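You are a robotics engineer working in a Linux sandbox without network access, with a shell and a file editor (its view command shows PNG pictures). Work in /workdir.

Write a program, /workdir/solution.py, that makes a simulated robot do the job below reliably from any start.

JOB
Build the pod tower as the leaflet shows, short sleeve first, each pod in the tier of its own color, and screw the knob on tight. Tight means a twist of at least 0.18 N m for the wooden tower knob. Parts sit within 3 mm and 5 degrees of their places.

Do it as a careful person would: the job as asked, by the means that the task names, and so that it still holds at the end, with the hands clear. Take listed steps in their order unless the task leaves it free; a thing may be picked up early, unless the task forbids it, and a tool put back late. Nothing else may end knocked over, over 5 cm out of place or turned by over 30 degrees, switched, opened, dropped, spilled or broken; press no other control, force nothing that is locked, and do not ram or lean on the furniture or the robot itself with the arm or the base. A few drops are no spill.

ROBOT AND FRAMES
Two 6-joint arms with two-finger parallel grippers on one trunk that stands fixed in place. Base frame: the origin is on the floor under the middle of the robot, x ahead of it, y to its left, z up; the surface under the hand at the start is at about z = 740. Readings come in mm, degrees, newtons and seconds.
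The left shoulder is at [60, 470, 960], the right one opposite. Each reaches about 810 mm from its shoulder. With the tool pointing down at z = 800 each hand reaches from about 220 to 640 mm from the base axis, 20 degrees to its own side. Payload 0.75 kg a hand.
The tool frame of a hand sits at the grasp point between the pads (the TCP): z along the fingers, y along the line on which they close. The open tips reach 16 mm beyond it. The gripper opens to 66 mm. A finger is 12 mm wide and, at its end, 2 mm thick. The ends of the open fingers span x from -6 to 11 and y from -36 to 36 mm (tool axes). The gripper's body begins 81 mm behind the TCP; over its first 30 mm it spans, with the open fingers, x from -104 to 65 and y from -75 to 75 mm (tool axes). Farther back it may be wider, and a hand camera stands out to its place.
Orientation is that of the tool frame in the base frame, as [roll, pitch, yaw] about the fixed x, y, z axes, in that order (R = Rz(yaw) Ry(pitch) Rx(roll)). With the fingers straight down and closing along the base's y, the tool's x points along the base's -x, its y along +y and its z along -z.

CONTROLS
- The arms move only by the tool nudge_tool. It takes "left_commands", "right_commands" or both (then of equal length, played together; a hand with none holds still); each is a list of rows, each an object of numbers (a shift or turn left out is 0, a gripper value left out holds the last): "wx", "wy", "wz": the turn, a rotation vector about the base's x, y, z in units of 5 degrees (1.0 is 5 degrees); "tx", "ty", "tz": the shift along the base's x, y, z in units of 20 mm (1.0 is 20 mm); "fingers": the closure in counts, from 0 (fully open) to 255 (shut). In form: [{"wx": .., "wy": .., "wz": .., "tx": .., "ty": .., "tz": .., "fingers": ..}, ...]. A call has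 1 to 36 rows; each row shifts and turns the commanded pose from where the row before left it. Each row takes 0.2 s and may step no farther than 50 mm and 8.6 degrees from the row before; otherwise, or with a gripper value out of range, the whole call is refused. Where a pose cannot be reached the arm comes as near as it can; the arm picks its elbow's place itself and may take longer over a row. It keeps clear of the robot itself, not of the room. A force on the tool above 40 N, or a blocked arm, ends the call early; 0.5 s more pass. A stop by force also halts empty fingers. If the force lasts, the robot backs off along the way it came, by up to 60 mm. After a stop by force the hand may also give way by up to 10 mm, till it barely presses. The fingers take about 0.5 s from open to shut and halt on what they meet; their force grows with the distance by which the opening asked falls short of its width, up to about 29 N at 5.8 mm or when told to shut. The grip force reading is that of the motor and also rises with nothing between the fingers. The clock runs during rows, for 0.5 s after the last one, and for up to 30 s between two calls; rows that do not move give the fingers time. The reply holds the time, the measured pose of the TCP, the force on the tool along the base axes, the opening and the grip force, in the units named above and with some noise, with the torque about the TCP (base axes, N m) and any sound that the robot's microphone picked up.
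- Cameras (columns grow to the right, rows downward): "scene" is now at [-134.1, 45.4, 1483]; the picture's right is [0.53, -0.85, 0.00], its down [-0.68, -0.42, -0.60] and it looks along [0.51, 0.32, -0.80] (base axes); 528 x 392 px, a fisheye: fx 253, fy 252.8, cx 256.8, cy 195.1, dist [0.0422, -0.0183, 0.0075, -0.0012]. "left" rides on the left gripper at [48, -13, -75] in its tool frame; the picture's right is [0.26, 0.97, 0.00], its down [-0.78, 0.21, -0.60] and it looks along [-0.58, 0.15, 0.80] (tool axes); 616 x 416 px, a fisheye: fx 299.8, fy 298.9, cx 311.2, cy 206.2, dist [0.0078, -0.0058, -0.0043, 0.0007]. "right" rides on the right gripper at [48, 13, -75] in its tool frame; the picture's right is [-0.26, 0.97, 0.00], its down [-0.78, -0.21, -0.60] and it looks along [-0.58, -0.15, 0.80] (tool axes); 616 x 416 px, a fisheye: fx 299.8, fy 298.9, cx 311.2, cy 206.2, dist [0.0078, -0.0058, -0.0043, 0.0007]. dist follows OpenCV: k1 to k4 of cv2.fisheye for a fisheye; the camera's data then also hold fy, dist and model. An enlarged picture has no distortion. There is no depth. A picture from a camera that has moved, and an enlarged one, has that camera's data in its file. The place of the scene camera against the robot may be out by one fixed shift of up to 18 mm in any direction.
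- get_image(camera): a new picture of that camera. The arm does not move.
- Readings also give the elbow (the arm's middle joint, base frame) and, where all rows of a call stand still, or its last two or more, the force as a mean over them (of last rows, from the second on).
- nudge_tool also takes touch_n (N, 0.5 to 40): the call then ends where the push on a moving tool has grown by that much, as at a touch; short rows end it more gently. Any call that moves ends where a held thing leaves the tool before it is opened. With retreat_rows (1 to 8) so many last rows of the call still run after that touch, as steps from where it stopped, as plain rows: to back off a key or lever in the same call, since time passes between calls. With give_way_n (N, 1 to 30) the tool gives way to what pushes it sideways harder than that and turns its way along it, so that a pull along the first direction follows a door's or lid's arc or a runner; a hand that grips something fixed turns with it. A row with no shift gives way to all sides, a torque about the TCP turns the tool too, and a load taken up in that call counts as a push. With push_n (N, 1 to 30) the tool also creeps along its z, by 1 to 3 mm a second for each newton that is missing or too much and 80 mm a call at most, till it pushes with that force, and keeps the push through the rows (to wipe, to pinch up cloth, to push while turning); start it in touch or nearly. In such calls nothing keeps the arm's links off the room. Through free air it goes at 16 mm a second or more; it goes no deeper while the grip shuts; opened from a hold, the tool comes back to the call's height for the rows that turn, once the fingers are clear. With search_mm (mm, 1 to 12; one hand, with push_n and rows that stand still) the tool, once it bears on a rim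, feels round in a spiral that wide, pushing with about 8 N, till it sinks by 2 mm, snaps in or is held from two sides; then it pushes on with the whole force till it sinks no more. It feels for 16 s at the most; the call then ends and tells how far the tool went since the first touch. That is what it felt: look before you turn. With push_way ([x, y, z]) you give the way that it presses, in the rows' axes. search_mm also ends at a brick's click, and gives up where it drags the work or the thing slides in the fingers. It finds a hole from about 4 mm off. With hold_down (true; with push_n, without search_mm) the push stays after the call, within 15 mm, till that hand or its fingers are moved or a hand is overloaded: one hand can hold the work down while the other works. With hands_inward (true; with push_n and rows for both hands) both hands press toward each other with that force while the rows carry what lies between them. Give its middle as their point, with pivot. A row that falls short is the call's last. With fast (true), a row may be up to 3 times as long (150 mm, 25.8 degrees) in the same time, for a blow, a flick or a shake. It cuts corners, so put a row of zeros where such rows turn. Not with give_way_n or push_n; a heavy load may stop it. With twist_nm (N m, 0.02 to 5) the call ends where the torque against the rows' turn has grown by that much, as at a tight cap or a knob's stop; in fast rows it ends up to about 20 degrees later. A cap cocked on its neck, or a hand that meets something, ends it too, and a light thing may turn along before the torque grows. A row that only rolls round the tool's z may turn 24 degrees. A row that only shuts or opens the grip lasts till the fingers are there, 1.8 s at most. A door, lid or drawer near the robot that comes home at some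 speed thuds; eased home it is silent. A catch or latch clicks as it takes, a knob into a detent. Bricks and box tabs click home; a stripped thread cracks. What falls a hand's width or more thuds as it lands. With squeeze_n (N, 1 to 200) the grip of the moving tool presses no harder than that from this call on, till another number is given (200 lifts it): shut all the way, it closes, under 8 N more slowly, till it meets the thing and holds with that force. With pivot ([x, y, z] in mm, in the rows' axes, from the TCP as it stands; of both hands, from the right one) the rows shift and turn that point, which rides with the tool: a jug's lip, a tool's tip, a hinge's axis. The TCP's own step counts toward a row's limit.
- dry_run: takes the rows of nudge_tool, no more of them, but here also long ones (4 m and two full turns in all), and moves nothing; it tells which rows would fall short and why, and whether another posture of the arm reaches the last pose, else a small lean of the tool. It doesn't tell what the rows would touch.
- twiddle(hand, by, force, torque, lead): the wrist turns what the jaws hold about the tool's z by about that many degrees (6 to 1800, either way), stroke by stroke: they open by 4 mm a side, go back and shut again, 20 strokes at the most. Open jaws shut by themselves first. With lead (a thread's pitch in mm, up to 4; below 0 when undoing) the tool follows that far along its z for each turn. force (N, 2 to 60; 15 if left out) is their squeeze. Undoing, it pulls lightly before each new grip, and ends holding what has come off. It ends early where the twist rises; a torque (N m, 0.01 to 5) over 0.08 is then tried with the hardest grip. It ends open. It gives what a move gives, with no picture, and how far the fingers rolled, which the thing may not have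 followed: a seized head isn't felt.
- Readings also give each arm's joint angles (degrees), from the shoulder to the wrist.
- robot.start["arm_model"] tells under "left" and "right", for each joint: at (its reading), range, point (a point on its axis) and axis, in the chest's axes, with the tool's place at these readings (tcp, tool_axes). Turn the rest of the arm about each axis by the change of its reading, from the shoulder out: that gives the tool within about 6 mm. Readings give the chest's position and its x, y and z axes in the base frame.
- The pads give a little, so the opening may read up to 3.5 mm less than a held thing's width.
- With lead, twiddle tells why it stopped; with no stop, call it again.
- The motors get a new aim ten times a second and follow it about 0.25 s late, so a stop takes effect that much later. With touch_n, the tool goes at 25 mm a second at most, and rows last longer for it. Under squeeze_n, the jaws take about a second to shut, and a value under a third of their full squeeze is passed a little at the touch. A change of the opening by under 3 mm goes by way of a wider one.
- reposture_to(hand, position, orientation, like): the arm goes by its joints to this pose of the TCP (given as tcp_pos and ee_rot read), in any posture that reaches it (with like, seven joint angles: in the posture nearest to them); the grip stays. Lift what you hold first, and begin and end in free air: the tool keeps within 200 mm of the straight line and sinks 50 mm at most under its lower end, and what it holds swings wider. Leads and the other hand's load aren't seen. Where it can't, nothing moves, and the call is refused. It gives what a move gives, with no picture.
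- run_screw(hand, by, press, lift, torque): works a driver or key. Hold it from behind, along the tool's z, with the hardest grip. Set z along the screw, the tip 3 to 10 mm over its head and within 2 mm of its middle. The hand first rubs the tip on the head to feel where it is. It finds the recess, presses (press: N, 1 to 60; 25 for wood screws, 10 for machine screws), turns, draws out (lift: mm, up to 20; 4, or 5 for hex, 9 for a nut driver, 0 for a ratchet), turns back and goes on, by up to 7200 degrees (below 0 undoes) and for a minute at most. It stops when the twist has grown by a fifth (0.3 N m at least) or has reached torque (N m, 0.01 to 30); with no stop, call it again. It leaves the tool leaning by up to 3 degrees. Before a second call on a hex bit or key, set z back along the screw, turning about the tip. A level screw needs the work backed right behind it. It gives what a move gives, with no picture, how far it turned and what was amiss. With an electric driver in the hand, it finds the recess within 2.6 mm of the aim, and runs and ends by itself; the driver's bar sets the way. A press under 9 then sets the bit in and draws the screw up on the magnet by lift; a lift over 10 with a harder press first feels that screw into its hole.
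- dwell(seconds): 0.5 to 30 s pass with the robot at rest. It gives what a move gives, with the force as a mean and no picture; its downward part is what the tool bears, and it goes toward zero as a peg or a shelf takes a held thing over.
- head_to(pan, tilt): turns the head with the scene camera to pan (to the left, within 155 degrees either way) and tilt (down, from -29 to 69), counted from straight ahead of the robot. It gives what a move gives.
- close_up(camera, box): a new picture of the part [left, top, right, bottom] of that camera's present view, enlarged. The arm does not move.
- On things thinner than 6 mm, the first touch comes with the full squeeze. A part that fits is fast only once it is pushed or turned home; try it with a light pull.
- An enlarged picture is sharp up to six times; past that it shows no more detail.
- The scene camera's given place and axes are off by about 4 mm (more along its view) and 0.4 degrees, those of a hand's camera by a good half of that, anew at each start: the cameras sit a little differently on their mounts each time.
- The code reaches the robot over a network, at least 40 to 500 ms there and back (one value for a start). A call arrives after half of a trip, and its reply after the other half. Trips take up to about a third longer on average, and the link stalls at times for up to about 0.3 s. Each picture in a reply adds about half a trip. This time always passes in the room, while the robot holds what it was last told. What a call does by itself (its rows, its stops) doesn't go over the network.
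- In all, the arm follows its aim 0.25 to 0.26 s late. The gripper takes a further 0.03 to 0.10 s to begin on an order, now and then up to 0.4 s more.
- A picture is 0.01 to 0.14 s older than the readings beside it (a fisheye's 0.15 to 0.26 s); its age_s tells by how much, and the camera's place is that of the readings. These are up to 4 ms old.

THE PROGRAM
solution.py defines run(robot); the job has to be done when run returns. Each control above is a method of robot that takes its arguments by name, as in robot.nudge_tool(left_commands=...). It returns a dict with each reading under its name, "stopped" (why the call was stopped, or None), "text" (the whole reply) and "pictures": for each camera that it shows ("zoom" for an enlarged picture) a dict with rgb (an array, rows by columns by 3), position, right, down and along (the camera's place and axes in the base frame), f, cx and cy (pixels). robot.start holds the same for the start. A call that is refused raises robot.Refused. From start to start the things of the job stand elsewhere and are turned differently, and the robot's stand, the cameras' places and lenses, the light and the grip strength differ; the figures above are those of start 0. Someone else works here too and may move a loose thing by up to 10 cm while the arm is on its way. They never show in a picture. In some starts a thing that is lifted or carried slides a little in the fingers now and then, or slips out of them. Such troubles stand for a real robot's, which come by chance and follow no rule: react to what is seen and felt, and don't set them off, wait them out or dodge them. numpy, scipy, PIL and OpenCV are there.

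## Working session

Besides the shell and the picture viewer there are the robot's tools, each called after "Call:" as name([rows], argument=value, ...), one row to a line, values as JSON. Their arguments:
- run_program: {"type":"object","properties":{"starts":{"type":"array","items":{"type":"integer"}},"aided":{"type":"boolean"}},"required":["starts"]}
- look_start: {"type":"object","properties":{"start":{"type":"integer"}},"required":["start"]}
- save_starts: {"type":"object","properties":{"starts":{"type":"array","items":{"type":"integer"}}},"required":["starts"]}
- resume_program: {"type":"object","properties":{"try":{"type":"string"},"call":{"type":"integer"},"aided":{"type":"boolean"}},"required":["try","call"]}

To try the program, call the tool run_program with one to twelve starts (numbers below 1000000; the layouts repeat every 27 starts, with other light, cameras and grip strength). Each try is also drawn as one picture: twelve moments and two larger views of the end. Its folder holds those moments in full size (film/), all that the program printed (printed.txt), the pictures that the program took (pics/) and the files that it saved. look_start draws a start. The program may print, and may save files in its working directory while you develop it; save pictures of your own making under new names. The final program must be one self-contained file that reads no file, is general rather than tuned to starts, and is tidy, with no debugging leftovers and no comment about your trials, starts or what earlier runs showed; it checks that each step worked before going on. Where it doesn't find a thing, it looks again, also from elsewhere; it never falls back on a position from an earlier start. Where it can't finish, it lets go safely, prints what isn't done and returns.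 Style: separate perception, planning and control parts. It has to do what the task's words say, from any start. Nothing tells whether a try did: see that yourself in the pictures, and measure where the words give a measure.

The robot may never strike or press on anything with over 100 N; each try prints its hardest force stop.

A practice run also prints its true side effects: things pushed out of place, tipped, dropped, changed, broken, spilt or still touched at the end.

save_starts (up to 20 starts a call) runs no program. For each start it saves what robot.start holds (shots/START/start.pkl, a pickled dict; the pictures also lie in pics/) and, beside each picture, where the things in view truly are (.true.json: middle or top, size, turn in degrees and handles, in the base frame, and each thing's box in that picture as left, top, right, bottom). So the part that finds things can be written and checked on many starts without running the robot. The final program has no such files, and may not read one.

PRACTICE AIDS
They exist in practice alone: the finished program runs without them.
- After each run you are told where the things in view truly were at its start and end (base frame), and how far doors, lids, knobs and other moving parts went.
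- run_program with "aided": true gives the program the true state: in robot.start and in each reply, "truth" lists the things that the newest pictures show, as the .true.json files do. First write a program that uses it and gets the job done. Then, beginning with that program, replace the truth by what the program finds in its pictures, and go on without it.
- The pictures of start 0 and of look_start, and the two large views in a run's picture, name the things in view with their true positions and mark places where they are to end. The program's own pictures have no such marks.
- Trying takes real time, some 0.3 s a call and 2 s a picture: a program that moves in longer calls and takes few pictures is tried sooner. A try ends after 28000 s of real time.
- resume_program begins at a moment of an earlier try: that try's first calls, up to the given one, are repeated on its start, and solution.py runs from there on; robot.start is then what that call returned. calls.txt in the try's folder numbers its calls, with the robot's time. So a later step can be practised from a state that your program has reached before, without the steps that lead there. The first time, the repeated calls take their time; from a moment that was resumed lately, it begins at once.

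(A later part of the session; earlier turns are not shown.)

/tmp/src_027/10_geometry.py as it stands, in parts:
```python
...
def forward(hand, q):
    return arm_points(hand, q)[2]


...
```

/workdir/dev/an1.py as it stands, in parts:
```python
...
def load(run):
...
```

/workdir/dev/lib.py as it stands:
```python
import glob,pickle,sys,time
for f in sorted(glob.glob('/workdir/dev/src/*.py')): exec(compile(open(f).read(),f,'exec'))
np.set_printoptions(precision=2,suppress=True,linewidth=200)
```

Call:
run_program(starts=[16,17,18,19,20,21,22,23,24,25,26], aided=true)

```text
start 16: the program ran to its end; ended at 16 s after 10 calls; force stops 0; side effects: none; picture: runs/028_start16/film.png
truly, at the start (base frame, mm): pod tower foot middle [441.0, 26.0, 824.0], turned 3.0 degrees; short spacer sleeve middle [291.0, 91.0, 754.0], turned 166.0 degrees; red tower tier middle [555.0, 215.0, 752.0], turned 72.0 degrees; dark roast pod middle [285.0, 170.0, 762.0], turned 6.0 degrees; dark roast pod middle [304.0, -24.0, 762.0], turned 110.0 degrees; dark roast pod middle [611.0, 32.0, 762.0], turned 170.0 degrees; dark roast pod middle [425.0, 291.0, 762.0], turned -92.0 degrees; long spacer sleeve middle [264.0, -108.0, 767.0], turned -144.0 degrees; green tower tier middle [525.0, -140.0, 752.0], turned -6.0 degrees; decaf pod middle [333.0, -197.0, 762.0], turned 170.0 degrees; decaf pod middle [466.0, 407.0, 762.0], turned 158.0 degrees; decaf pod middle [323.0, 322.0, 762.0], turned -146.0 degrees; decaf pod middle [469.0, -304.0, 762.0], turned 95.0 degrees; brass ferrule middle [299.0, -266.0, 746.0], turned -38.0 degrees; wooden tower knob middle [420.0, 159.0, 757.0], turned 39.0 degrees
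truly, at the end (base frame, mm): pod tower foot middle [441.0, 26.0, 824.0], turned 3.0 degrees; short spacer sleeve middle [291.0, 91.0, 754.0], turned 166.0 degrees; red tower tier middle [555.0, 215.0, 752.0], turned 72.0 degrees; dark roast pod middle [285.0, 170.0, 762.0], turned 6.0 degrees; dark roast pod middle [304.0, -24.0, 762.0], turned 110.0 degrees; dark roast pod middle [611.0, 32.0, 762.0], turned 170.0 degrees; dark roast pod middle [425.0, 291.0, 762.0], turned -92.0 degrees; long spacer sleeve middle [264.0, -108.0, 767.0], turned -144.0 degrees; green tower tier middle [525.0, -140.0, 752.0], turned -6.0 degrees; decaf pod middle [333.0, -197.0, 762.0], turned 170.0 degrees; decaf pod middle [466.0, 407.0, 762.0], turned 158.0 degrees; decaf pod middle [323.0, 322.0, 762.0], turned -146.0 degrees; decaf pod middle [469.0, -304.0, 762.0], turned 95.0 degrees; brass ferrule middle [299.0, -266.0, 746.0], turned -38.0 degrees; wooden tower knob middle [420.0, 159.0, 757.0], turned 39.0 degrees; whole shallot middle [322.0, -451.0, 755.0], turned -20.0 degrees

start 17: the program ran to its end; ended at 13 s after 10 calls; force stops 0; side effects: none; picture: runs/028_start17/film.png
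truly, at the start (base frame, mm): pod tower foot middle [511.0, 99.0, 824.0], turned -88.0 degrees; short spacer sleeve middle [328.0, 57.0, 754.0], turned 156.0 degrees; red tower tier middle [579.0, 270.0, 752.0], turned -92.0 degrees; dark roast pod middle [469.0, 488.0, 762.0], turned 99.0 degrees; dark roast pod middle [309.0, -190.0, 762.0], turned 148.0 degrees; dark roast pod middle [644.0, 97.0, 762.0], turned -120.0 degrees; dark roast pod middle [335.0, 123.0, 762.0], turned 1.0 degrees; long spacer sleeve middle [459.0, 302.0, 767.0], turned -117.0 degrees; green tower tier middle [584.0, -91.0, 752.0], turned -89.0 degrees; decaf pod middle [389.0, -32.0, 762.0], turned 90.0 degrees; decaf pod middle [397.0, 393.0, 762.0], turned -147.0 degrees; decaf pod middle [662.0, 395.0, 762.0], turned 84.0 degrees; decaf pod middle [514.0, -218.0, 762.0], turned -162.0 degrees; brass ferrule middle [326.0, 225.0, 746.0], turned 48.0 degrees; wooden tower knob middle [454.0, -74.0, 757.0], turned 81.0 degrees; whole shallot middle [372.0, -401.0, 755.0], turned -20.0 degrees
truly, at the end (base frame, mm): pod tower foot middle [511.0, 99.0, 824.0], turned -88.0 degrees; short spacer sleeve middle [328.0, 57.0, 754.0], turned 156.0 degrees; red tower tier middle [579.0, 270.0, 752.0], turned -92.0 degrees; dark roast pod middle [469.0, 488.0, 762.0], turned 99.0 degrees; dark roast pod middle [309.0, -190.0, 762.0], turned 148.0 degrees; dark roast pod middle [644.0, 97.0, 762.0], turned -120.0 degrees; dark roast pod middle [335.0, 123.0, 762.0], turned 1.0 degrees; long spacer sleeve middle [459.0, 302.0, 767.0], turned -117.0 degrees; green tower tier middle [584.0, -91.0, 752.0], turned -89.0 degrees; decaf pod middle [389.0, -32.0, 762.0], turned 90.0 degrees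; decaf pod middle [397.0, 393.0, 762.0], turned -147.0 degrees; decaf pod middle [662.0, 395.0, 762.0], turned 84.0 degrees; decaf pod middle [514.0, -218.0, 762.0], turned -162.0 degrees; brass ferrule middle [326.0, 225.0, 746.0], turned 48.0 degrees; wooden tower knob middle [454.0, -74.0, 757.0], turned 81.0 degrees; brown mailer left front ear middle [343.0, -584.0, 741.0], turned to -0.0 degrees (shut 90.0, open 0.0)
truly, parts that move: brown mailer left front ear turns from 90 (shut) to 0 (open) degrees: -0 at the start, -0 to -0 on the way, -0 at the end

start 18: the program ran to its end; ended at 14 s after 10 calls; force stops 0; side effects: none; picture: runs/028_start18/film.png
truly, at the start (base frame, mm): pod tower foot middle [492.0, 89.0, 824.0], turned -87.0 degrees; short spacer sleeve middle [397.0, 63.0, 754.0], turned -107.0 degrees; red tower tier middle [526.0, 235.0, 752.0], turned -1.0 degrees; dark roast pod middle [383.0, 210.0, 762.0], turned 56.0 degrees; dark roast pod middle [332.0, -320.0, 762.0], turned -175.0 degrees; dark roast pod middle [306.0, -165.0, 762.0], turned 95.0 degrees; dark roast pod middle [414.0, 391.0, 762.0], turned -12.0 degrees; long spacer sleeve middle [401.0, 333.0, 767.0], turned 38.0 degrees; green tower tier middle [624.0, -141.0, 752.0], turned 164.0 degrees; decaf pod middle [304.0, 64.0, 762.0], turned -71.0 degrees; decaf pod middle [635.0, 307.0, 762.0], turned -76.0 degrees; decaf pod middle [623.0, 105.0, 762.0], turned -102.0 degrees; decaf pod middle [368.0, -90.0, 762.0], turned 0.0 degrees; brass ferrule middle [466.0, -84.0, 746.0], turned -54.0 degrees; wooden tower knob middle [371.0, 3.0, 757.0], turned -117.0 degrees; leaflet middle [790.0, 196.0, 873.0], turned -88.0 degrees
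truly, at the end (base frame, mm): pod tower foot middle [492.0, 89.0, 824.0], turned -87.0 degrees; short spacer sleeve middle [397.0, 63.0, 754.0], turned -107.0 degrees; red tower tier middle [526.0, 235.0, 752.0], turned -1.0 degrees; dark roast pod middle [383.0, 210.0, 762.0], turned 56.0 degrees; dark roast pod middle [332.0, -320.0, 762.0], turned -175.0 degrees; dark roast pod middle [306.0, -165.0, 762.0], turned 95.0 degrees; dark roast pod middle [414.0, 391.0, 762.0], turned -12.0 degrees; long spacer sleeve middle [401.0, 333.0, 767.0], turned 38.0 degrees; green tower tier middle [624.0, -141.0, 752.0], turned 164.0 degrees; decaf pod middle [304.0, 64.0, 762.0], turned -71.0 degrees; decaf pod middle [635.0, 307.0, 762.0], turned -76.0 degrees; decaf pod middle [623.0, 105.0, 762.0], turned -102.0 degrees; decaf pod middle [368.0, -90.0, 762.0], turned 0.0 degrees; brass ferrule middle [466.0, -84.0, 746.0], turned -54.0 degrees; wooden tower knob middle [371.0, 3.0, 757.0], turned -117.0 degrees; brown mailer left front ear middle [343.0, -584.0, 741.0], turned to -0.0 degrees (shut 90.0, open 0.0)
truly, parts that move: brown mailer left front ear turns from 90 (shut) to 0 (open) degrees: -0 at the start, -0 to -0 on the way, -0 at the end

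start 19: the program ran to its end; ended at 15 s after 10 calls; force stops 0; side effects: none; picture: runs/028_start19/film.png
truly, at the start (base frame, mm): pod tower foot middle [566.0, -2.0, 824.0], turned -157.0 degrees; short spacer sleeve middle [397.0, -121.0, 754.0], turned -78.0 degrees; red tower tier middle [607.0, 167.0, 752.0], turned -82.0 degrees; dark roast pod middle [429.0, 151.0, 762.0], turned 62.0 degrees; dark roast pod middle [346.0, -184.0, 762.0], turned 19.0 degrees; dark roast pod middle [493.0, -140.0, 762.0], turned 104.0 degrees; dark roast pod middle [580.0, 297.0, 762.0], turned 149.0 degrees; long spacer sleeve middle [378.0, 21.0, 767.0], turned -127.0 degrees; green tower tier middle [618.0, -165.0, 752.0], turned 95.0 degrees; decaf pod middle [430.0, -224.0, 762.0], turned 172.0 degrees; decaf pod middle [376.0, 234.0, 762.0], turned 97.0 degrees; decaf pod middle [433.0, 329.0, 762.0], turned -120.0 degrees; decaf pod middle [507.0, -404.0, 762.0], turned -120.0 degrees; brass ferrule middle [416.0, -36.0, 746.0], turned 91.0 degrees; wooden tower knob middle [597.0, -353.0, 757.0], turned -174.0 degrees; whole shallot middle [422.0, -501.0, 755.0], turned -20.0 degrees
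truly, at the end (base frame, mm): pod tower foot middle [566.0, -2.0, 824.0], turned -157.0 degrees; short spacer sleeve middle [397.0, -121.0, 754.0], turned -78.0 degrees; red tower tier middle [607.0, 167.0, 752.0], turned -82.0 degrees; dark roast pod middle [429.0, 151.0, 762.0], turned 62.0 degrees; dark roast pod middle [346.0, -184.0, 762.0], turned 19.0 degrees; dark roast pod middle [493.0, -140.0, 762.0], turned 104.0 degrees; dark roast pod middle [580.0, 297.0, 762.0], turned 149.0 degrees; long spacer sleeve middle [378.0, 21.0, 767.0], turned -127.0 degrees; green tower tier middle [618.0, -165.0, 752.0], turned 95.0 degrees; decaf pod middle [430.0, -224.0, 762.0], turned 172.0 degrees; decaf pod middle [376.0, 234.0, 762.0], turned 97.0 degrees; decaf pod middle [433.0, 329.0, 762.0], turned -120.0 degrees; decaf pod middle [507.0, -404.0, 762.0], turned -120.0 degrees; brass ferrule middle [416.0, -36.0, 746.0], turned 91.0 degrees; wooden tower knob middle [597.0, -353.0, 757.0], turned -174.0 degrees; whole shallot middle [422.0, -501.0, 755.0], turned -20.0 degrees

start 20: the program ran to its end; ended at 16 s after 10 calls; force stops 0; side effects: none; picture: runs/028_start20/film.png
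truly, at the start (base frame, mm): pod tower foot middle [542.0, 88.0, 824.0], turned 158.0 degrees; short spacer sleeve middle [385.0, 61.0, 754.0], turned -88.0 degrees; red tower tier middle [563.0, 253.0, 752.0], turned -92.0 degrees; dark roast pod middle [375.0, 159.0, 762.0], turned -19.0 degrees; dark roast pod middle [320.0, 65.0, 762.0], turned -179.0 degrees; dark roast pod middle [463.0, -111.0, 762.0], turned -145.0 degrees; dark roast pod middle [355.0, 311.0, 762.0], turned -67.0 degrees; long spacer sleeve middle [447.0, 278.0, 767.0], turned -43.0 degrees; green tower tier middle [601.0, -78.0, 752.0], turned -85.0 degrees; decaf pod middle [348.0, -78.0, 762.0], turned -36.0 degrees; decaf pod middle [642.0, 392.0, 762.0], turned 77.0 degrees; decaf pod middle [332.0, 419.0, 762.0], turned -75.0 degrees; decaf pod middle [383.0, -301.0, 762.0], turned 180.0 degrees; brass ferrule middle [319.0, -259.0, 746.0], turned 152.0 degrees; wooden tower knob middle [384.0, -154.0, 757.0], turned -107.0 degrees; whole shallot middle [372.0, -401.0, 755.0], turned -20.0 degrees
truly, at the end (base frame, mm): pod tower foot middle [542.0, 88.0, 824.0], turned 158.0 degrees; short spacer sleeve middle [385.0, 61.0, 754.0], turned -88.0 degrees; red tower tier middle [563.0, 253.0, 752.0], turned -92.0 degrees; dark roast pod middle [375.0, 159.0, 762.0], turned -19.0 degrees; dark roast pod middle [320.0, 65.0, 762.0], turned -179.0 degrees; dark roast pod middle [463.0, -111.0, 762.0], turned -145.0 degrees; dark roast pod middle [355.0, 311.0, 762.0], turned -67.0 degrees; long spacer sleeve middle [447.0, 278.0, 767.0], turned -43.0 degrees; green tower tier middle [601.0, -78.0, 752.0], turned -85.0 degrees; decaf pod middle [348.0, -78.0, 762.0], turned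 -36.0 degrees; decaf pod middle [642.0, 392.0, 762.0], turned 77.0 degrees; decaf pod middle [332.0, 419.0, 762.0], turned -75.0 degrees; decaf pod middle [383.0, -301.0, 762.0], turned 180.0 degrees; brass ferrule middle [319.0, -259.0, 746.0], turned 152.0 degrees; wooden tower knob middle [384.0, -154.0, 757.0], turned -107.0 degrees; brown mailer left front ear middle [343.0, -584.0, 741.0], turned to -0.0 degrees (shut 90.0, open 0.0)
truly, parts that move: brown mailer left front ear turns from 90 (shut) to 0 (open) degrees: -0 at the start, -0 to -0 on the way, -0 at the end

start 21: the program ran to its end; ended at 13 s after 10 calls; force stops 0; side effects: none; picture: runs/028_start21/film.png
truly, at the start (base frame, mm): pod tower foot middle [560.0, 83.0, 824.0], turned 108.0 degrees; short spacer sleeve middle [393.0, 126.0, 754.0], turned 7.0 degrees; red tower tier middle [604.0, 307.0, 752.0], turned -79.0 degrees; dark roast pod middle [398.0, 283.0, 762.0], turned -4.0 degrees; dark roast pod middle [346.0, -228.0, 762.0], turned -60.0 degrees; dark roast pod middle [389.0, -308.0, 762.0], turned 35.0 degrees; dark roast pod middle [324.0, 78.0, 762.0], turned -138.0 degrees; long spacer sleeve middle [435.0, 104.0, 767.0], turned 95.0 degrees; green tower tier middle [568.0, -156.0, 752.0], turned -93.0 degrees; decaf pod middle [453.0, -45.0, 762.0], turned 3.0 degrees; decaf pod middle [346.0, 366.0, 762.0], turned 149.0 degrees; decaf pod middle [443.0, 214.0, 762.0], turned 11.0 degrees; decaf pod middle [615.0, -298.0, 762.0], turned -24.0 degrees; brass ferrule middle [363.0, -4.0, 746.0], turned -173.0 degrees; wooden tower knob middle [430.0, -169.0, 757.0], turned -46.0 degrees; whole shallot middle [372.0, -451.0, 755.0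], turned -20.0 degrees
truly, at the end (base frame, mm): pod tower foot middle [560.0, 83.0, 824.0], turned 108.0 degrees; short spacer sleeve middle [393.0, 126.0, 754.0], turned 7.0 degrees; red tower tier middle [604.0, 307.0, 752.0], turned -79.0 degrees; dark roast pod middle [398.0, 283.0, 762.0], turned -4.0 degrees; dark roast pod middle [346.0, -228.0, 762.0], turned -60.0 degrees; dark roast pod middle [389.0, -308.0, 762.0], turned 35.0 degrees; dark roast pod middle [324.0, 78.0, 762.0], turned -138.0 degrees; long spacer sleeve middle [435.0, 104.0, 767.0], turned 95.0 degrees; green tower tier middle [568.0, -156.0, 752.0], turned -93.0 degrees; decaf pod middle [453.0, -45.0, 762.0], turned 3.0 degrees; decaf pod middle [346.0, 366.0, 762.0], turned 149.0 degrees; decaf pod middle [443.0, 214.0, 762.0], turned 11.0 degrees; decaf pod middle [615.0, -298.0, 762.0], turned -24.0 degrees; brass ferrule middle [363.0, -4.0, 746.0], turned -173.0 degrees; wooden tower knob middle [430.0, -169.0, 757.0], turned -46.0 degrees; whole shallot middle [372.0, -451.0, 755.0], turned -20.0 degrees

start 22: the program ran to its end; ended at 12 s after 10 calls; force stops 0; side effects: none; picture: runs/028_start22/film.png
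truly, at the start (base frame, mm): pod tower foot middle [549.0, 51.0, 824.0], turned 78.0 degrees; short spacer sleeve middle [288.0, 333.0, 754.0], turned 109.0 degrees; red tower tier middle [549.0, 231.0, 752.0], turned -90.0 degrees; dark roast pod middle [370.0, 460.0, 762.0], turned -122.0 degrees; dark roast pod middle [296.0, 25.0, 762.0], turned 87.0 degrees; dark roast pod middle [410.0, -199.0, 762.0], turned 163.0 degrees; dark roast pod middle [423.0, 340.0, 762.0], turned 176.0 degrees; long spacer sleeve middle [390.0, 130.0, 767.0], turned 108.0 degrees; green tower tier middle [569.0, -173.0, 752.0], turned -167.0 degrees; decaf pod middle [439.0, -107.0, 762.0], turned 122.0 degrees; decaf pod middle [295.0, 153.0, 762.0], turned -168.0 degrees; decaf pod middle [357.0, 239.0, 762.0], turned -116.0 degrees; decaf pod middle [311.0, -143.0, 762.0], turned -65.0 degrees; brass ferrule middle [357.0, 75.0, 746.0], turned 13.0 degrees; wooden tower knob middle [433.0, 24.0, 757.0], turned -70.0 degrees; leaflet middle [768.0, 4.0, 873.0], turned -86.0 degrees
truly, at the end (base frame, mm): pod tower foot middle [549.0, 51.0, 824.0], turned 78.0 degrees; short spacer sleeve middle [288.0, 333.0, 754.0], turned 109.0 degrees; red tower tier middle [549.0, 231.0, 752.0], turned -90.0 degrees; dark roast pod middle [370.0, 460.0, 762.0], turned -122.0 degrees; dark roast pod middle [296.0, 25.0, 762.0], turned 87.0 degrees; dark roast pod middle [410.0, -199.0, 762.0], turned 163.0 degrees; dark roast pod middle [423.0, 340.0, 762.0], turned 176.0 degrees; long spacer sleeve middle [390.0, 130.0, 767.0], turned 108.0 degrees; green tower tier middle [569.0, -173.0, 752.0], turned -167.0 degrees; decaf pod middle [439.0, -107.0, 762.0], turned 122.0 degrees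; decaf pod middle [295.0, 153.0, 762.0], turned -168.0 degrees; decaf pod middle [357.0, 239.0, 762.0], turned -116.0 degrees; decaf pod middle [311.0, -143.0, 762.0], turned -65.0 degrees; brass ferrule middle [357.0, 75.0, 746.0], turned 13.0 degrees; wooden tower knob middle [433.0, 24.0, 757.0], turned -70.0 degrees; whole shallot middle [322.0, -451.0, 755.0], turned -20.0 degrees

start 23: the program ran to its end; ended at 14 s after 10 calls; force stops 0; side effects: none; picture: runs/028_start23/film.png
truly, at the start (base frame, mm): pod tower foot middle [584.0, 122.0, 824.0], turned 89.0 degrees; short spacer sleeve middle [482.0, 495.0, 754.0], turned -107.0 degrees; red tower tier middle [588.0, 337.0, 752.0], turned 162.0 degrees; dark roast pod middle [356.0, 359.0, 762.0], turned -101.0 degrees; dark roast pod middle [439.0, 134.0, 762.0], turned -101.0 degrees; dark roast pod middle [343.0, -42.0, 762.0], turned 19.0 degrees; dark roast pod middle [398.0, 436.0, 762.0], turned 50.0 degrees; long spacer sleeve middle [437.0, 331.0, 767.0], turned 20.0 degrees; green tower tier middle [508.0, -49.0, 752.0], turned 129.0 degrees; decaf pod middle [353.0, 132.0, 762.0], turned -58.0 degrees; decaf pod middle [341.0, 255.0, 762.0], turned -126.0 degrees; decaf pod middle [435.0, 215.0, 762.0], turned -55.0 degrees; decaf pod middle [484.0, -235.0, 762.0], turned -5.0 degrees; brass ferrule middle [307.0, -116.0, 746.0], turned 11.0 degrees; wooden tower knob middle [554.0, -187.0, 757.0], turned -113.0 degrees; whole shallot middle [372.0, -351.0, 755.0], turned -20.0 degrees
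truly, at the end (base frame, mm): pod tower foot middle [584.0, 122.0, 824.0], turned 89.0 degrees; short spacer sleeve middle [482.0, 495.0, 754.0], turned -107.0 degrees; red tower tier middle [588.0, 337.0, 752.0], turned 162.0 degrees; dark roast pod middle [356.0, 359.0, 762.0], turned -101.0 degrees; dark roast pod middle [439.0, 134.0, 762.0], turned -101.0 degrees; dark roast pod middle [343.0, -42.0, 762.0], turned 19.0 degrees; dark roast pod middle [398.0, 436.0, 762.0], turned 50.0 degrees; long spacer sleeve middle [437.0, 331.0, 767.0], turned 20.0 degrees; green tower tier middle [508.0, -49.0, 752.0], turned 129.0 degrees; decaf pod middle [353.0, 132.0, 762.0], turned -58.0 degrees; decaf pod middle [341.0, 255.0, 762.0], turned -126.0 degrees; decaf pod middle [435.0, 215.0, 762.0], turned -55.0 degrees; decaf pod middle [484.0, -235.0, 762.0], turned -5.0 degrees; brass ferrule middle [307.0, -116.0, 746.0], turned 11.0 degrees; wooden tower knob middle [554.0, -187.0, 757.0], turned -113.0 degrees; brown mailer left front ear middle [343.0, -534.0, 741.0], turned to -0.0 degrees (shut 90.0, open 0.0)
truly, parts that move: brown mailer left front ear turns from 90 (shut) to 0 (open) degrees: -0 at the start, -0 to -0 on the way, -0 at the end

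start 24: the program ran to its end; ended at 14 s after 10 calls; force stops 0; side effects: none; picture: runs/028_start24/film.png
truly, at the start (base frame, mm): pod tower foot middle [543.0, 30.0, 824.0], turned -86.0 degrees; short spacer sleeve middle [657.0, 43.0, 754.0], turned 34.0 degrees; red tower tier middle [659.0, 212.0, 752.0], turned 39.0 degrees; dark roast pod middle [575.0, 351.0, 762.0], turned -20.0 degrees; dark roast pod middle [392.0, -276.0, 762.0], turned 56.0 degrees; dark roast pod middle [423.0, 127.0, 762.0], turned 169.0 degrees; dark roast pod middle [408.0, 276.0, 762.0], turned 154.0 degrees; long spacer sleeve middle [360.0, 125.0, 767.0], turned 165.0 degrees; green tower tier middle [644.0, -164.0, 752.0], turned 52.0 degrees; decaf pod middle [462.0, -102.0, 762.0], turned 97.0 degrees; decaf pod middle [485.0, 458.0, 762.0], turned -72.0 degrees; decaf pod middle [487.0, 296.0, 762.0], turned -81.0 degrees; decaf pod middle [489.0, -357.0, 762.0], turned 114.0 degrees; brass ferrule middle [398.0, -17.0, 746.0], turned -128.0 degrees; wooden tower knob middle [468.0, 197.0, 757.0], turned 123.0 degrees
truly, at the end (base frame, mm): pod tower foot middle [543.0, 30.0, 824.0], turned -86.0 degrees; red tower tier middle [659.0, 212.0, 752.0], turned 39.0 degrees; dark roast pod middle [575.0, 351.0, 762.0], turned -20.0 degrees; dark roast pod middle [392.0, -276.0, 762.0], turned 56.0 degrees; dark roast pod middle [423.0, 127.0, 762.0], turned 169.0 degrees; dark roast pod middle [408.0, 276.0, 762.0], turned 154.0 degrees; long spacer sleeve middle [360.0, 125.0, 767.0], turned 165.0 degrees; green tower tier middle [644.0, -164.0, 752.0], turned 52.0 degrees; decaf pod middle [462.0, -102.0, 762.0], turned 97.0 degrees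; decaf pod middle [485.0, 458.0, 762.0], turned -72.0 degrees; decaf pod middle [487.0, 296.0, 762.0], turned -81.0 degrees; decaf pod middle [489.0, -357.0, 762.0], turned 114.0 degrees; brass ferrule middle [398.0, -17.0, 746.0], turned -128.0 degrees; wooden tower knob middle [468.0, 197.0, 757.0], turned 123.0 degrees; whole shallot middle [422.0, -451.0, 755.0], turned -20.0 degrees; brown mailer left front ear middle [393.0, -634.0, 741.0], turned to -0.0 degrees (shut 90.0, open 0.0)
truly, parts that move: brown mailer left front ear turns from 90 (shut) to 0 (open) degrees: -0 at the start, -0 to -0 on the way, -0 at the end

start 25: the program ran to its end; ended at 14 s after 10 calls; force stops 0; side effects: none; picture: runs/028_start25/film.png
truly, at the start (base frame, mm): pod tower foot middle [543.0, 150.0, 824.0], turned 164.0 degrees; short spacer sleeve middle [423.0, 296.0, 754.0], turned 153.0 degrees; red tower tier middle [567.0, 309.0, 752.0], turned -94.0 degrees; dark roast pod middle [651.0, 428.0, 762.0], turned 38.0 degrees; dark roast pod middle [354.0, -17.0, 762.0], turned 77.0 degrees; dark roast pod middle [454.0, 22.0, 762.0], turned -162.0 degrees; dark roast pod middle [330.0, 424.0, 762.0], turned -138.0 degrees; long spacer sleeve middle [341.0, 200.0, 767.0], turned -40.0 degrees; green tower tier middle [601.0, -20.0, 752.0], turned 91.0 degrees; decaf pod middle [545.0, -132.0, 762.0], turned -50.0 degrees; decaf pod middle [354.0, 329.0, 762.0], turned 134.0 degrees; decaf pod middle [458.0, 409.0, 762.0], turned -172.0 degrees; decaf pod middle [569.0, -211.0, 762.0], turned -96.0 degrees; brass ferrule middle [405.0, 152.0, 746.0], turned 108.0 degrees; wooden tower knob middle [348.0, 108.0, 757.0], turned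 28.0 degrees; whole shallot middle [372.0, -351.0, 755.0], turned -20.0 degrees
truly, at the end (base frame, mm): pod tower foot middle [543.0, 150.0, 824.0], turned 164.0 degrees; short spacer sleeve middle [423.0, 296.0, 754.0], turned 153.0 degrees; red tower tier middle [567.0, 309.0, 752.0], turned -94.0 degrees; dark roast pod middle [651.0, 428.0, 762.0], turned 38.0 degrees; dark roast pod middle [354.0, -17.0, 762.0], turned 77.0 degrees; dark roast pod middle [454.0, 22.0, 762.0], turned -162.0 degrees; dark roast pod middle [330.0, 424.0, 762.0], turned -138.0 degrees; long spacer sleeve middle [341.0, 200.0, 767.0], turned -40.0 degrees; green tower tier middle [601.0, -20.0, 752.0], turned 91.0 degrees; decaf pod middle [545.0, -132.0, 762.0], turned -50.0 degrees; decaf pod middle [354.0, 329.0, 762.0], turned 134.0 degrees; decaf pod middle [458.0, 409.0, 762.0], turned -172.0 degrees; decaf pod middle [569.0, -211.0, 762.0], turned -96.0 degrees; brass ferrule middle [405.0, 152.0, 746.0], turned 108.0 degrees; wooden tower knob middle [348.0, 108.0, 757.0], turned 28.0 degrees; brown mailer left front ear middle [343.0, -534.0, 741.0], turned to -0.0 degrees (shut 90.0, open 0.0)
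truly, parts that move: brown mailer left front ear turns from 90 (shut) to 0 (open) degrees: -0 at the start, -0 to -0 on the way, -0 at the end

start 26: the program ran to its end; ended at 12 s after 10 calls; force stops 0; side effects: none; picture: runs/028_start26/film.png
truly, at the start (base frame, mm): pod tower foot middle [562.0, 83.0, 824.0], turned -10.0 degrees; short spacer sleeve middle [453.0, 96.0, 754.0], turned -29.0 degrees; red tower tier middle [616.0, 332.0, 752.0], turned 84.0 degrees; dark roast pod middle [364.0, 241.0, 762.0], turned 49.0 degrees; dark roast pod middle [333.0, -109.0, 762.0], turned -108.0 degrees; dark roast pod middle [424.0, 26.0, 762.0], turned -147.0 degrees; dark roast pod middle [363.0, 320.0, 762.0], turned 84.0 degrees; long spacer sleeve middle [438.0, -68.0, 767.0], turned -145.0 degrees; green tower tier middle [500.0, -214.0, 752.0], turned 95.0 degrees; decaf pod middle [323.0, 117.0, 762.0], turned -89.0 degrees; decaf pod middle [383.0, 456.0, 762.0], turned 128.0 degrees; decaf pod middle [490.0, 479.0, 762.0], turned -163.0 degrees; decaf pod middle [330.0, -3.0, 762.0], turned -110.0 degrees; brass ferrule middle [461.0, 248.0, 746.0], turned -88.0 degrees; wooden tower knob middle [449.0, 155.0, 757.0], turned 58.0 degrees
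truly, at the end (base frame, mm): pod tower foot middle [562.0, 83.0, 824.0], turned -10.0 degrees; short spacer sleeve middle [453.0, 96.0, 754.0], turned -29.0 degrees; red tower tier middle [616.0, 332.0, 752.0], turned 84.0 degrees; dark roast pod middle [364.0, 241.0, 762.0], turned 49.0 degrees; dark roast pod middle [333.0, -109.0, 762.0], turned -108.0 degrees; dark roast pod middle [424.0, 26.0, 762.0], turned -147.0 degrees; dark roast pod middle [363.0, 320.0, 762.0], turned 84.0 degrees; long spacer sleeve middle [438.0, -68.0, 767.0], turned -145.0 degrees; green tower tier middle [500.0, -214.0, 752.0], turned 95.0 degrees; decaf pod middle [323.0, 117.0, 762.0], turned -89.0 degrees; decaf pod middle [383.0, 456.0, 762.0], turned 128.0 degrees; decaf pod middle [490.0, 479.0, 762.0], turned -163.0 degrees; decaf pod middle [330.0, -3.0, 762.0], turned -110.0 degrees; brass ferrule middle [461.0, 248.0, 746.0], turned -88.0 degrees; wooden tower knob middle [449.0, 155.0, 757.0], turned 58.0 degrees; brown mailer left front ear middle [343.0, -584.0, 741.0], turned to -0.0 degrees (shut 90.0, open 0.0)
truly, parts that move: brown mailer left front ear turns from 90 (shut) to 0 (open) degrees: -0 at the start, -0 to -0 on the way, -0 at the end
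```

```bash
cd /workdir; grep -H -B3 -A3 "STOP\|slipped" runs/02[2-7]_*/log.txt | grep -v "touch\|twist\|stroke\|creep" | grep "STOP\|slipped\|FALLEN" | cut -c6-210 | head -30
```

```text
025_start1/log.txt: 522   979       STOP stopped in row 35 (right hand): the torque grew by the amount asked; the commanded pose is now the measured one
025_start3/log.txt: 597  1327       STOP stopped in row 34 (left hand): the torque grew by the amount asked; the commanded pose is now the measured one
025_start4/log.txt: 120   269     STOP stopped in row 10 (left hand): the force on the tool passed its limit at 44 N (the readings are from after the stop); the commanded pose is now the measured one
025_start4/log.txt: 138   302     STOP stopped in row 8 (left hand): the force on the tool passed its limit at 55 N (the readings are from after the stop); the commanded pose is now the measured one
025_start4/log.txt: 412   779   STOP stopped in row 13 (right hand): the held thing left the tool; the commanded pose is now the measured one
025_start4/log.txt: 412   779   SETBACK the green pod slipped out of the fingers
025_start5/log.txt: 181   446     STOP stopped in row 10 (left hand): the force on the tool passed its limit at 48 N (the readings are from after the stop); the commanded pose is now the measured one
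025_start5/log.txt: 646  1431       STOP stopped in row 17 (left hand): the torque grew by the amount asked; the commanded pose is now the measured one
025_start6/log.txt: 117   274   STOP stopped in row 36 (left hand): the held thing left the tool; the commanded pose is now the measured one
025_start6/log.txt: 117   274   SETBACK the knob slipped out of the fingers
027_start11/log.txt: 589  1492       STOP stopped in row 35 (left hand): the torque grew by the amount asked; the commanded pose is now the measured one
027_start13/log.txt: 132   414     STOP stopped in row 8 (left hand): the force on the tool changed by as much as was asked; the commanded pose now lies on the row's line, as far along as the tool got
027_start13/log.txt: 281   754     STOP stopped in row 10 (right hand): the force on the tool changed by as much as was asked; the commanded pose now lies on the row's line, as far along as the tool got
027_start13/log.txt: 504  1294       STOP stopped in row 11 (left hand): the torque grew by the amount asked; the commanded pose is now the measured one
027_start14/log.txt: 444  1087     STOP stopped in row 9 (right hand): the force on the tool changed by as much as was asked; the commanded pose now lies on the row's line, as far along as the tool got
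027_start14/log.txt: 556  1363       STOP stopped in row 4 (right hand): the torque grew by the amount asked; the commanded pose is now the measured one
027_start15/log.txt: 188   585     STOP stopped in row 10 (left hand): the force on the tool changed by as much as was asked; the commanded pose now lies on the row's line, as far along as the tool got
027_start6/log.txt: 374   892   SETBACK the green tier slipped out of the fingers
027_start6/log.txt: 375   893   STOP stopped in row 1 (right hand): the held thing left the tool; the commanded pose is now the measured one
027_start9/log.txt: 599  1346       STOP stopped in row 36 (left hand): the torque grew by the amount asked; the commanded pose is now the measured one
```

```bash
cd /workdir; for x in "025_start4 412" "025_start6 117" "027_start6 374"; do set -- $x; awk -v n=$2 '$1>=n-9 && $1<=n+8' runs/$1/log.txt | cut -c1-200; python - <<E
import pickle,numpy as np
exec(open('/workdir/dev/lib.py').read())
M=pickle.load(open('runs/$1/moves.pkl','rb'))
for m in M:
    if $2-3<=m[0]<=$2: print(m[0],m[1],forward(m[1],m[2]).p.round(),'->',forward(m[1],m[6]).p.round(),len(m[3]),m[8])
E
echo; done
```

```text
 404   759   seating  => 0.95 moved [ 0.1  0.1 -0. ] yaw -0.0 err [-3.3  3.  -0. ] lean 0.5/2 
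 404   759 survey  => tower 11 loose 4 missing [] | foot err [-3.2  2.8 -0. ] yaw 1.1 skews ['-0.0/0.0', '1.0/2.0'] | BAD [('green pod', 'err [-2.6  5.2  0. ]'), ('knob', 'err [-6.2  2.6  0.8] lean 71
 404   759 pick T(green pod@[ 397.8 -348.3  740. ] tilt40 cost1.4 Pl(right tier [372.  125.7 837. ] rel3))
 407   769   sight_part green pod@[ 397.8 -348.3  740. ] => 0.68 moved [0.7 0.9 0.9] err [1.5 3.7 0.9] 
 409   772   settle  => True miss [-0.3  0.1 -0.5] 
 410   774   fingers  => 44.5 
 411   776 place Pl(right tier [372.  125.7 837. ] rel3)
 412   779   STOP stopped in row 13 (right hand): the held thing left the tool; the commanded pose is now the measured one
 412   779   NOTE heard thud
 412   779   SETBACK the green pod slipped out of the fingers
 416   785 survey  => tower 11 loose 3 missing ['knob'] | foot err [-3.2  2.7 -0. ] yaw 0.9 skews ['0.0/0.0', '1.3/2.0'] | BAD [('green pod', 'err [-2.6  5.2  0. ]')] (9s)
 416   785 pick T(green pod@[605.4   7.2 740. ] tilt50 cost3.1 Pl(right tier [371.9 125.4 837. ] rel3))
 419   802   sight_part green pod@[605.4   7.2 740. ] => 0.94 moved [-0.6  0.1  0.5] err [-3.2  5.3  0.5] 
409 right [ 403. -343.  793.] -> [ 402. -347.  789.] 2 None
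411 right [ 402. -347.  789.] -> [ 403. -347.  835.] 7 green pod
412 right [ 403. -347.  835.] -> [ 414. -323. 1002.] 32 green pod

 110   258   sight_part knob@[ 391.  -157.5  740. ] => 0.89 moved [ 0.5 -1.6 -0.4] err [-1.5 -5.1 -0.4] 
 114   263   settle  => True miss [ 0.4 -0.1 -0.2] 
 115   264   fingers  => 32.5 
 116   266 place Pl(left table [520. 360. 740.] rel0)
 117   274   STOP stopped in row 36 (left hand): the held thing left the tool; the commanded pose is now the measured one
 117   274   NOTE heard thud
 117   274   SETBACK the knob slipped out of the fingers
 121   279 survey  => tower 1 loose 14 missing [] | foot err [-2.8 -2.8  0. ] yaw -0.5 skews [] 
 121   279 choose_site  => Site([457.2 142.2 740. ] None []) 
 121   279 pick T(short sleeve@[481.  298.6 740. ] tilt30 cost2.7 Pl(left post [457.2 142.2 754. ] rel54))
 124   291   sight_part short sleeve@[481.  298.6 740. ] => 0.92 moved [-0.2 -0.  -0.7] err [-3.2 -3.5 -0.7] 
114 left [ 390. -157.  769.] -> [ 390. -156.  768.] 1 None
116 left [ 390. -156.  768.] -> [ 388. -154.  808.] 7 knob
117 left [ 388. -154.  808.] -> [520. 368. 817.] 36 knob

 365   868 survey  => tower 8 loose 7 missing [] | foot err [-1.3 -3.2  0. ] yaw 0.5 skews ['1.0/2.0'] 
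 365   868 plan_relay  => None (2s)
 365   868 plan_relay  => T(green tier@[ 561.  -180.6  740. ] tilt20 cost1.0 Pl(right table [ 600. -220.  740.] rel0)) (2s)
 365   868 pick T(green tier@[ 561.  -180.6  740. ] tilt20 cost1.0 Pl(right table [ 600. -220.  740.] rel0))
 368   882   sight_part green tier@[ 561.  -180.6  740. ] => 0.88 moved [-0.5  0.1  0.7] err [-3.5 -2.5  0.7] yaw 0.5 
 371   887   settle  => True miss [-0.1 -0.7 -0.7] 
 372   888   fingers  => 18.1 
 373   890 place Pl(right table [ 600. -220.  740.] rel0)
 374   892   SETBACK the green tier slipped out of the fingers
 375   893   STOP stopped in row 1 (right hand): the held thing left the tool; the commanded pose is now the measured one
 375   893   SETBACK could not move freely
 379   898 survey  => tower 8 loose 7 missing [] | foot err [-1.3 -3.2  0. ] yaw 0.6 skews ['1.0/2.0'] (2s)
 379   898 plan_relay  => None (2s)
 379   898 plan_relay  => T(green tier@[ 603.8 -229.8  740. ] tilt20 cost1.2 Pl(right table [ 560. -180.  740.] rel0)) (2s)
 379   898 pick T(green tier@[ 603.8 -229.8  740. ] tilt20 cost1.2 Pl(right table [ 560. -180.  740.] rel0))
 382   914   sight_part green tier@[ 603.8 -229.8  740. ] => 0.86 moved [-0.7  0.4  0.7] err [-2.9 -2.4  0.7] yaw 0.4 
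371 right [ 562. -177.  770.] -> [ 562. -179.  769.] 1 None
373 right [ 563. -179.  770.] -> [ 561. -179.  810.] 7 green tier
374 right [ 561. -179.  810.] -> [ 604. -220.  820.] 2 green tier
```

```bash
cd /workdir; tail -16 runs/027_start6/log.txt | cut -c1-160; python - <<E
import pickle,numpy as np
exec(open('/workdir/dev/lib.py').read())
M=pickle.load(open('runs/027_start6/moves.pkl','rb'))
for m in M[-16:]:
    print(m[0],len(m[3]),'want',m[3][-1]-m[2] if len(m[3]) else '','got',m[6]-m[2],forward(m[1],m[6]).p.round(1))
E
grep -h "settle" runs/027_*/log.txt | awk '{print $5}' | sort | uniq -c
```

```text
 710  1555   sight_load  => 0.90 moved [ 0.8  0.5 -0.4] turned [-0.   0.5  0. ] err [-2.  -3.4 -0.3] lean 0.8/1 
 710  1555   sight_tower  => 0.73 tip moved [-0.3 -1.1  0.2] yaw -0.1 err [-2.6 -3.5  1. ] yaw -0.1 lean 0.7/0 
 714  1560   glide  => True miss [-0.4 -0.1 -0.6] 
 715  1561   lower  => True miss [-0.  -0.5  0.7] F [1.4, -1.1, 1.2] 
 716  1561   sight_load  => 0.94 moved [0.1 0.  0.1] turned [-0.2 -0.1  0. ] err [-2.1 -3.3  0.6] lean 1.0/1 
 716  1561   catch_thread left [457.3 141.6 910. ]
 718  1572     stroke  => True twist 0.00 q5 -160 z 931.4 
 719  1572     sight_load  => 0.85 moved [ 0.  -0.7  1. ] turned [-0.3  0.8  0. ] err [-2.3 -2.7 -0.5] lean 0.6/0 
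 719  1572   turn_knob left knob@[457.6 141.3 900.5]
 724  1586     sight_part knob@[457.6 141.3 900.5] => 0.89 moved [0.1 0.1 0.4] err [-2.3 -3.6 -0. ] 
 725  1588     settle  => True miss [-0.4  0.3  1.6] 
 726  1589     fingers  => 32.7 
 728  1599     stroke  => True twist 0.04 q5 -159 z 933.3 
 733  1614     sight_part knob@[457.7 141.4 901. ] => 0.82 moved [ 0.   0.1 -1. ] err [-2.3 -3.5 -0.1] 
 742  1624     settle  => False miss [ 1.3 -1.  -0.7] 
 749  1636 END real 2855 cpu 235
725 2 want [-0.12 -0.87  0.91 -0.48 -1.42 -0.08] got [-0.19 -0.86  0.57 -0.31 -0.88  0.27] [460.2 144.9 934.6]
728 40 want [   0.09    0.09    0.62   -0.11   -0.72 -319.86] got [   0.04    0.06    0.07    0.03   -0.2  -319.43] [460.4 144.6 933.8]
729 1 want [0. 0. 0. 0. 0. 0.] got [ 0.01 -0.05  0.07 -0.   -0.02  0.01] [460.2 144.7 933.9]
732 27 want [  0.     0.     0.     0.     0.   319.47] got [ -0.05  -0.29  -0.15  -0.13   0.27 319.13] [460.4 145.6 937.5]
734 2 want [ 0.07  0.59  0.06 -0.02 -0.36  0.08] got [ 0.12  1.2  -0.05 -0.03 -0.18  0.44] [460.  144.7 927. ]
735 1 want [-0.05 -0.61  0.11  0.01 -0.18 -0.36] got [ 0.   -0.3   0.03 -0.05 -0.18  0.01] [460.6 144.4 929.5]
736 1 want [-0.05 -0.31  0.07  0.06 -0.   -0.37] got [-0.04 -0.47 -0.11 -0.01  0.02 -0.44] [461.3 144.3 934.3]
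737 1 want [-0.01  0.16  0.18  0.08 -0.02  0.07] got [-0.14 -0.07  0.08  0.3  -0.23 -0.17] [461.8 144.2 934.5]
738 1 want [ 0.13  0.23  0.09 -0.22  0.2   0.24] got [ 0.14  0.13 -0.06 -0.2   0.17  0.16] [461.1 144.  933.6]
739 1 want [ 0.    0.   -0.   -0.05  0.2   0.01] got [ 0.14  0.1   0.01 -0.21  0.46  0.14] [459.5 144.7 932.7]
740 1 want [ 0.    0.    0.   -0.17 -0.24  0.02] got [ 0.    0.05  0.13 -0.17 -0.03 -0.07] [459.5 145.4 931.6]
741 1 want [ 0.   -0.   -0.   -0.03 -0.36  0.01] got [ 0.    0.08 -0.08  0.03 -0.09 -0.  ] [459.9 144.9 931.3]
742 1 want [ 0.    0.   -0.   -0.06 -0.2   0.01] got [-0.01  0.01 -0.02 -0.07 -0.66  0.03] [461.9 143.6 931.3]
743 1 want [0. 0. 0. 0. 0. 0.] got [ 0.    0.    0.01 -0.   -0.02  0.  ] [461.9 143.6 931.2]
745 7 want [ 0.01 -0.72 -6.48  0.2   7.27 -0.11] got [-0.   -0.93 -5.58  0.25  6.47 -0.25] [461.4 143.7 968.4]
746 29 want [ -57.84  -58.01   52.34    2.81    5.86 -177.2 ] got [ -57.6   -58.3    52.04    2.48    5.84 -176.49] [ 280.3  540.3 1082.8]
      1 False
    220 True
```

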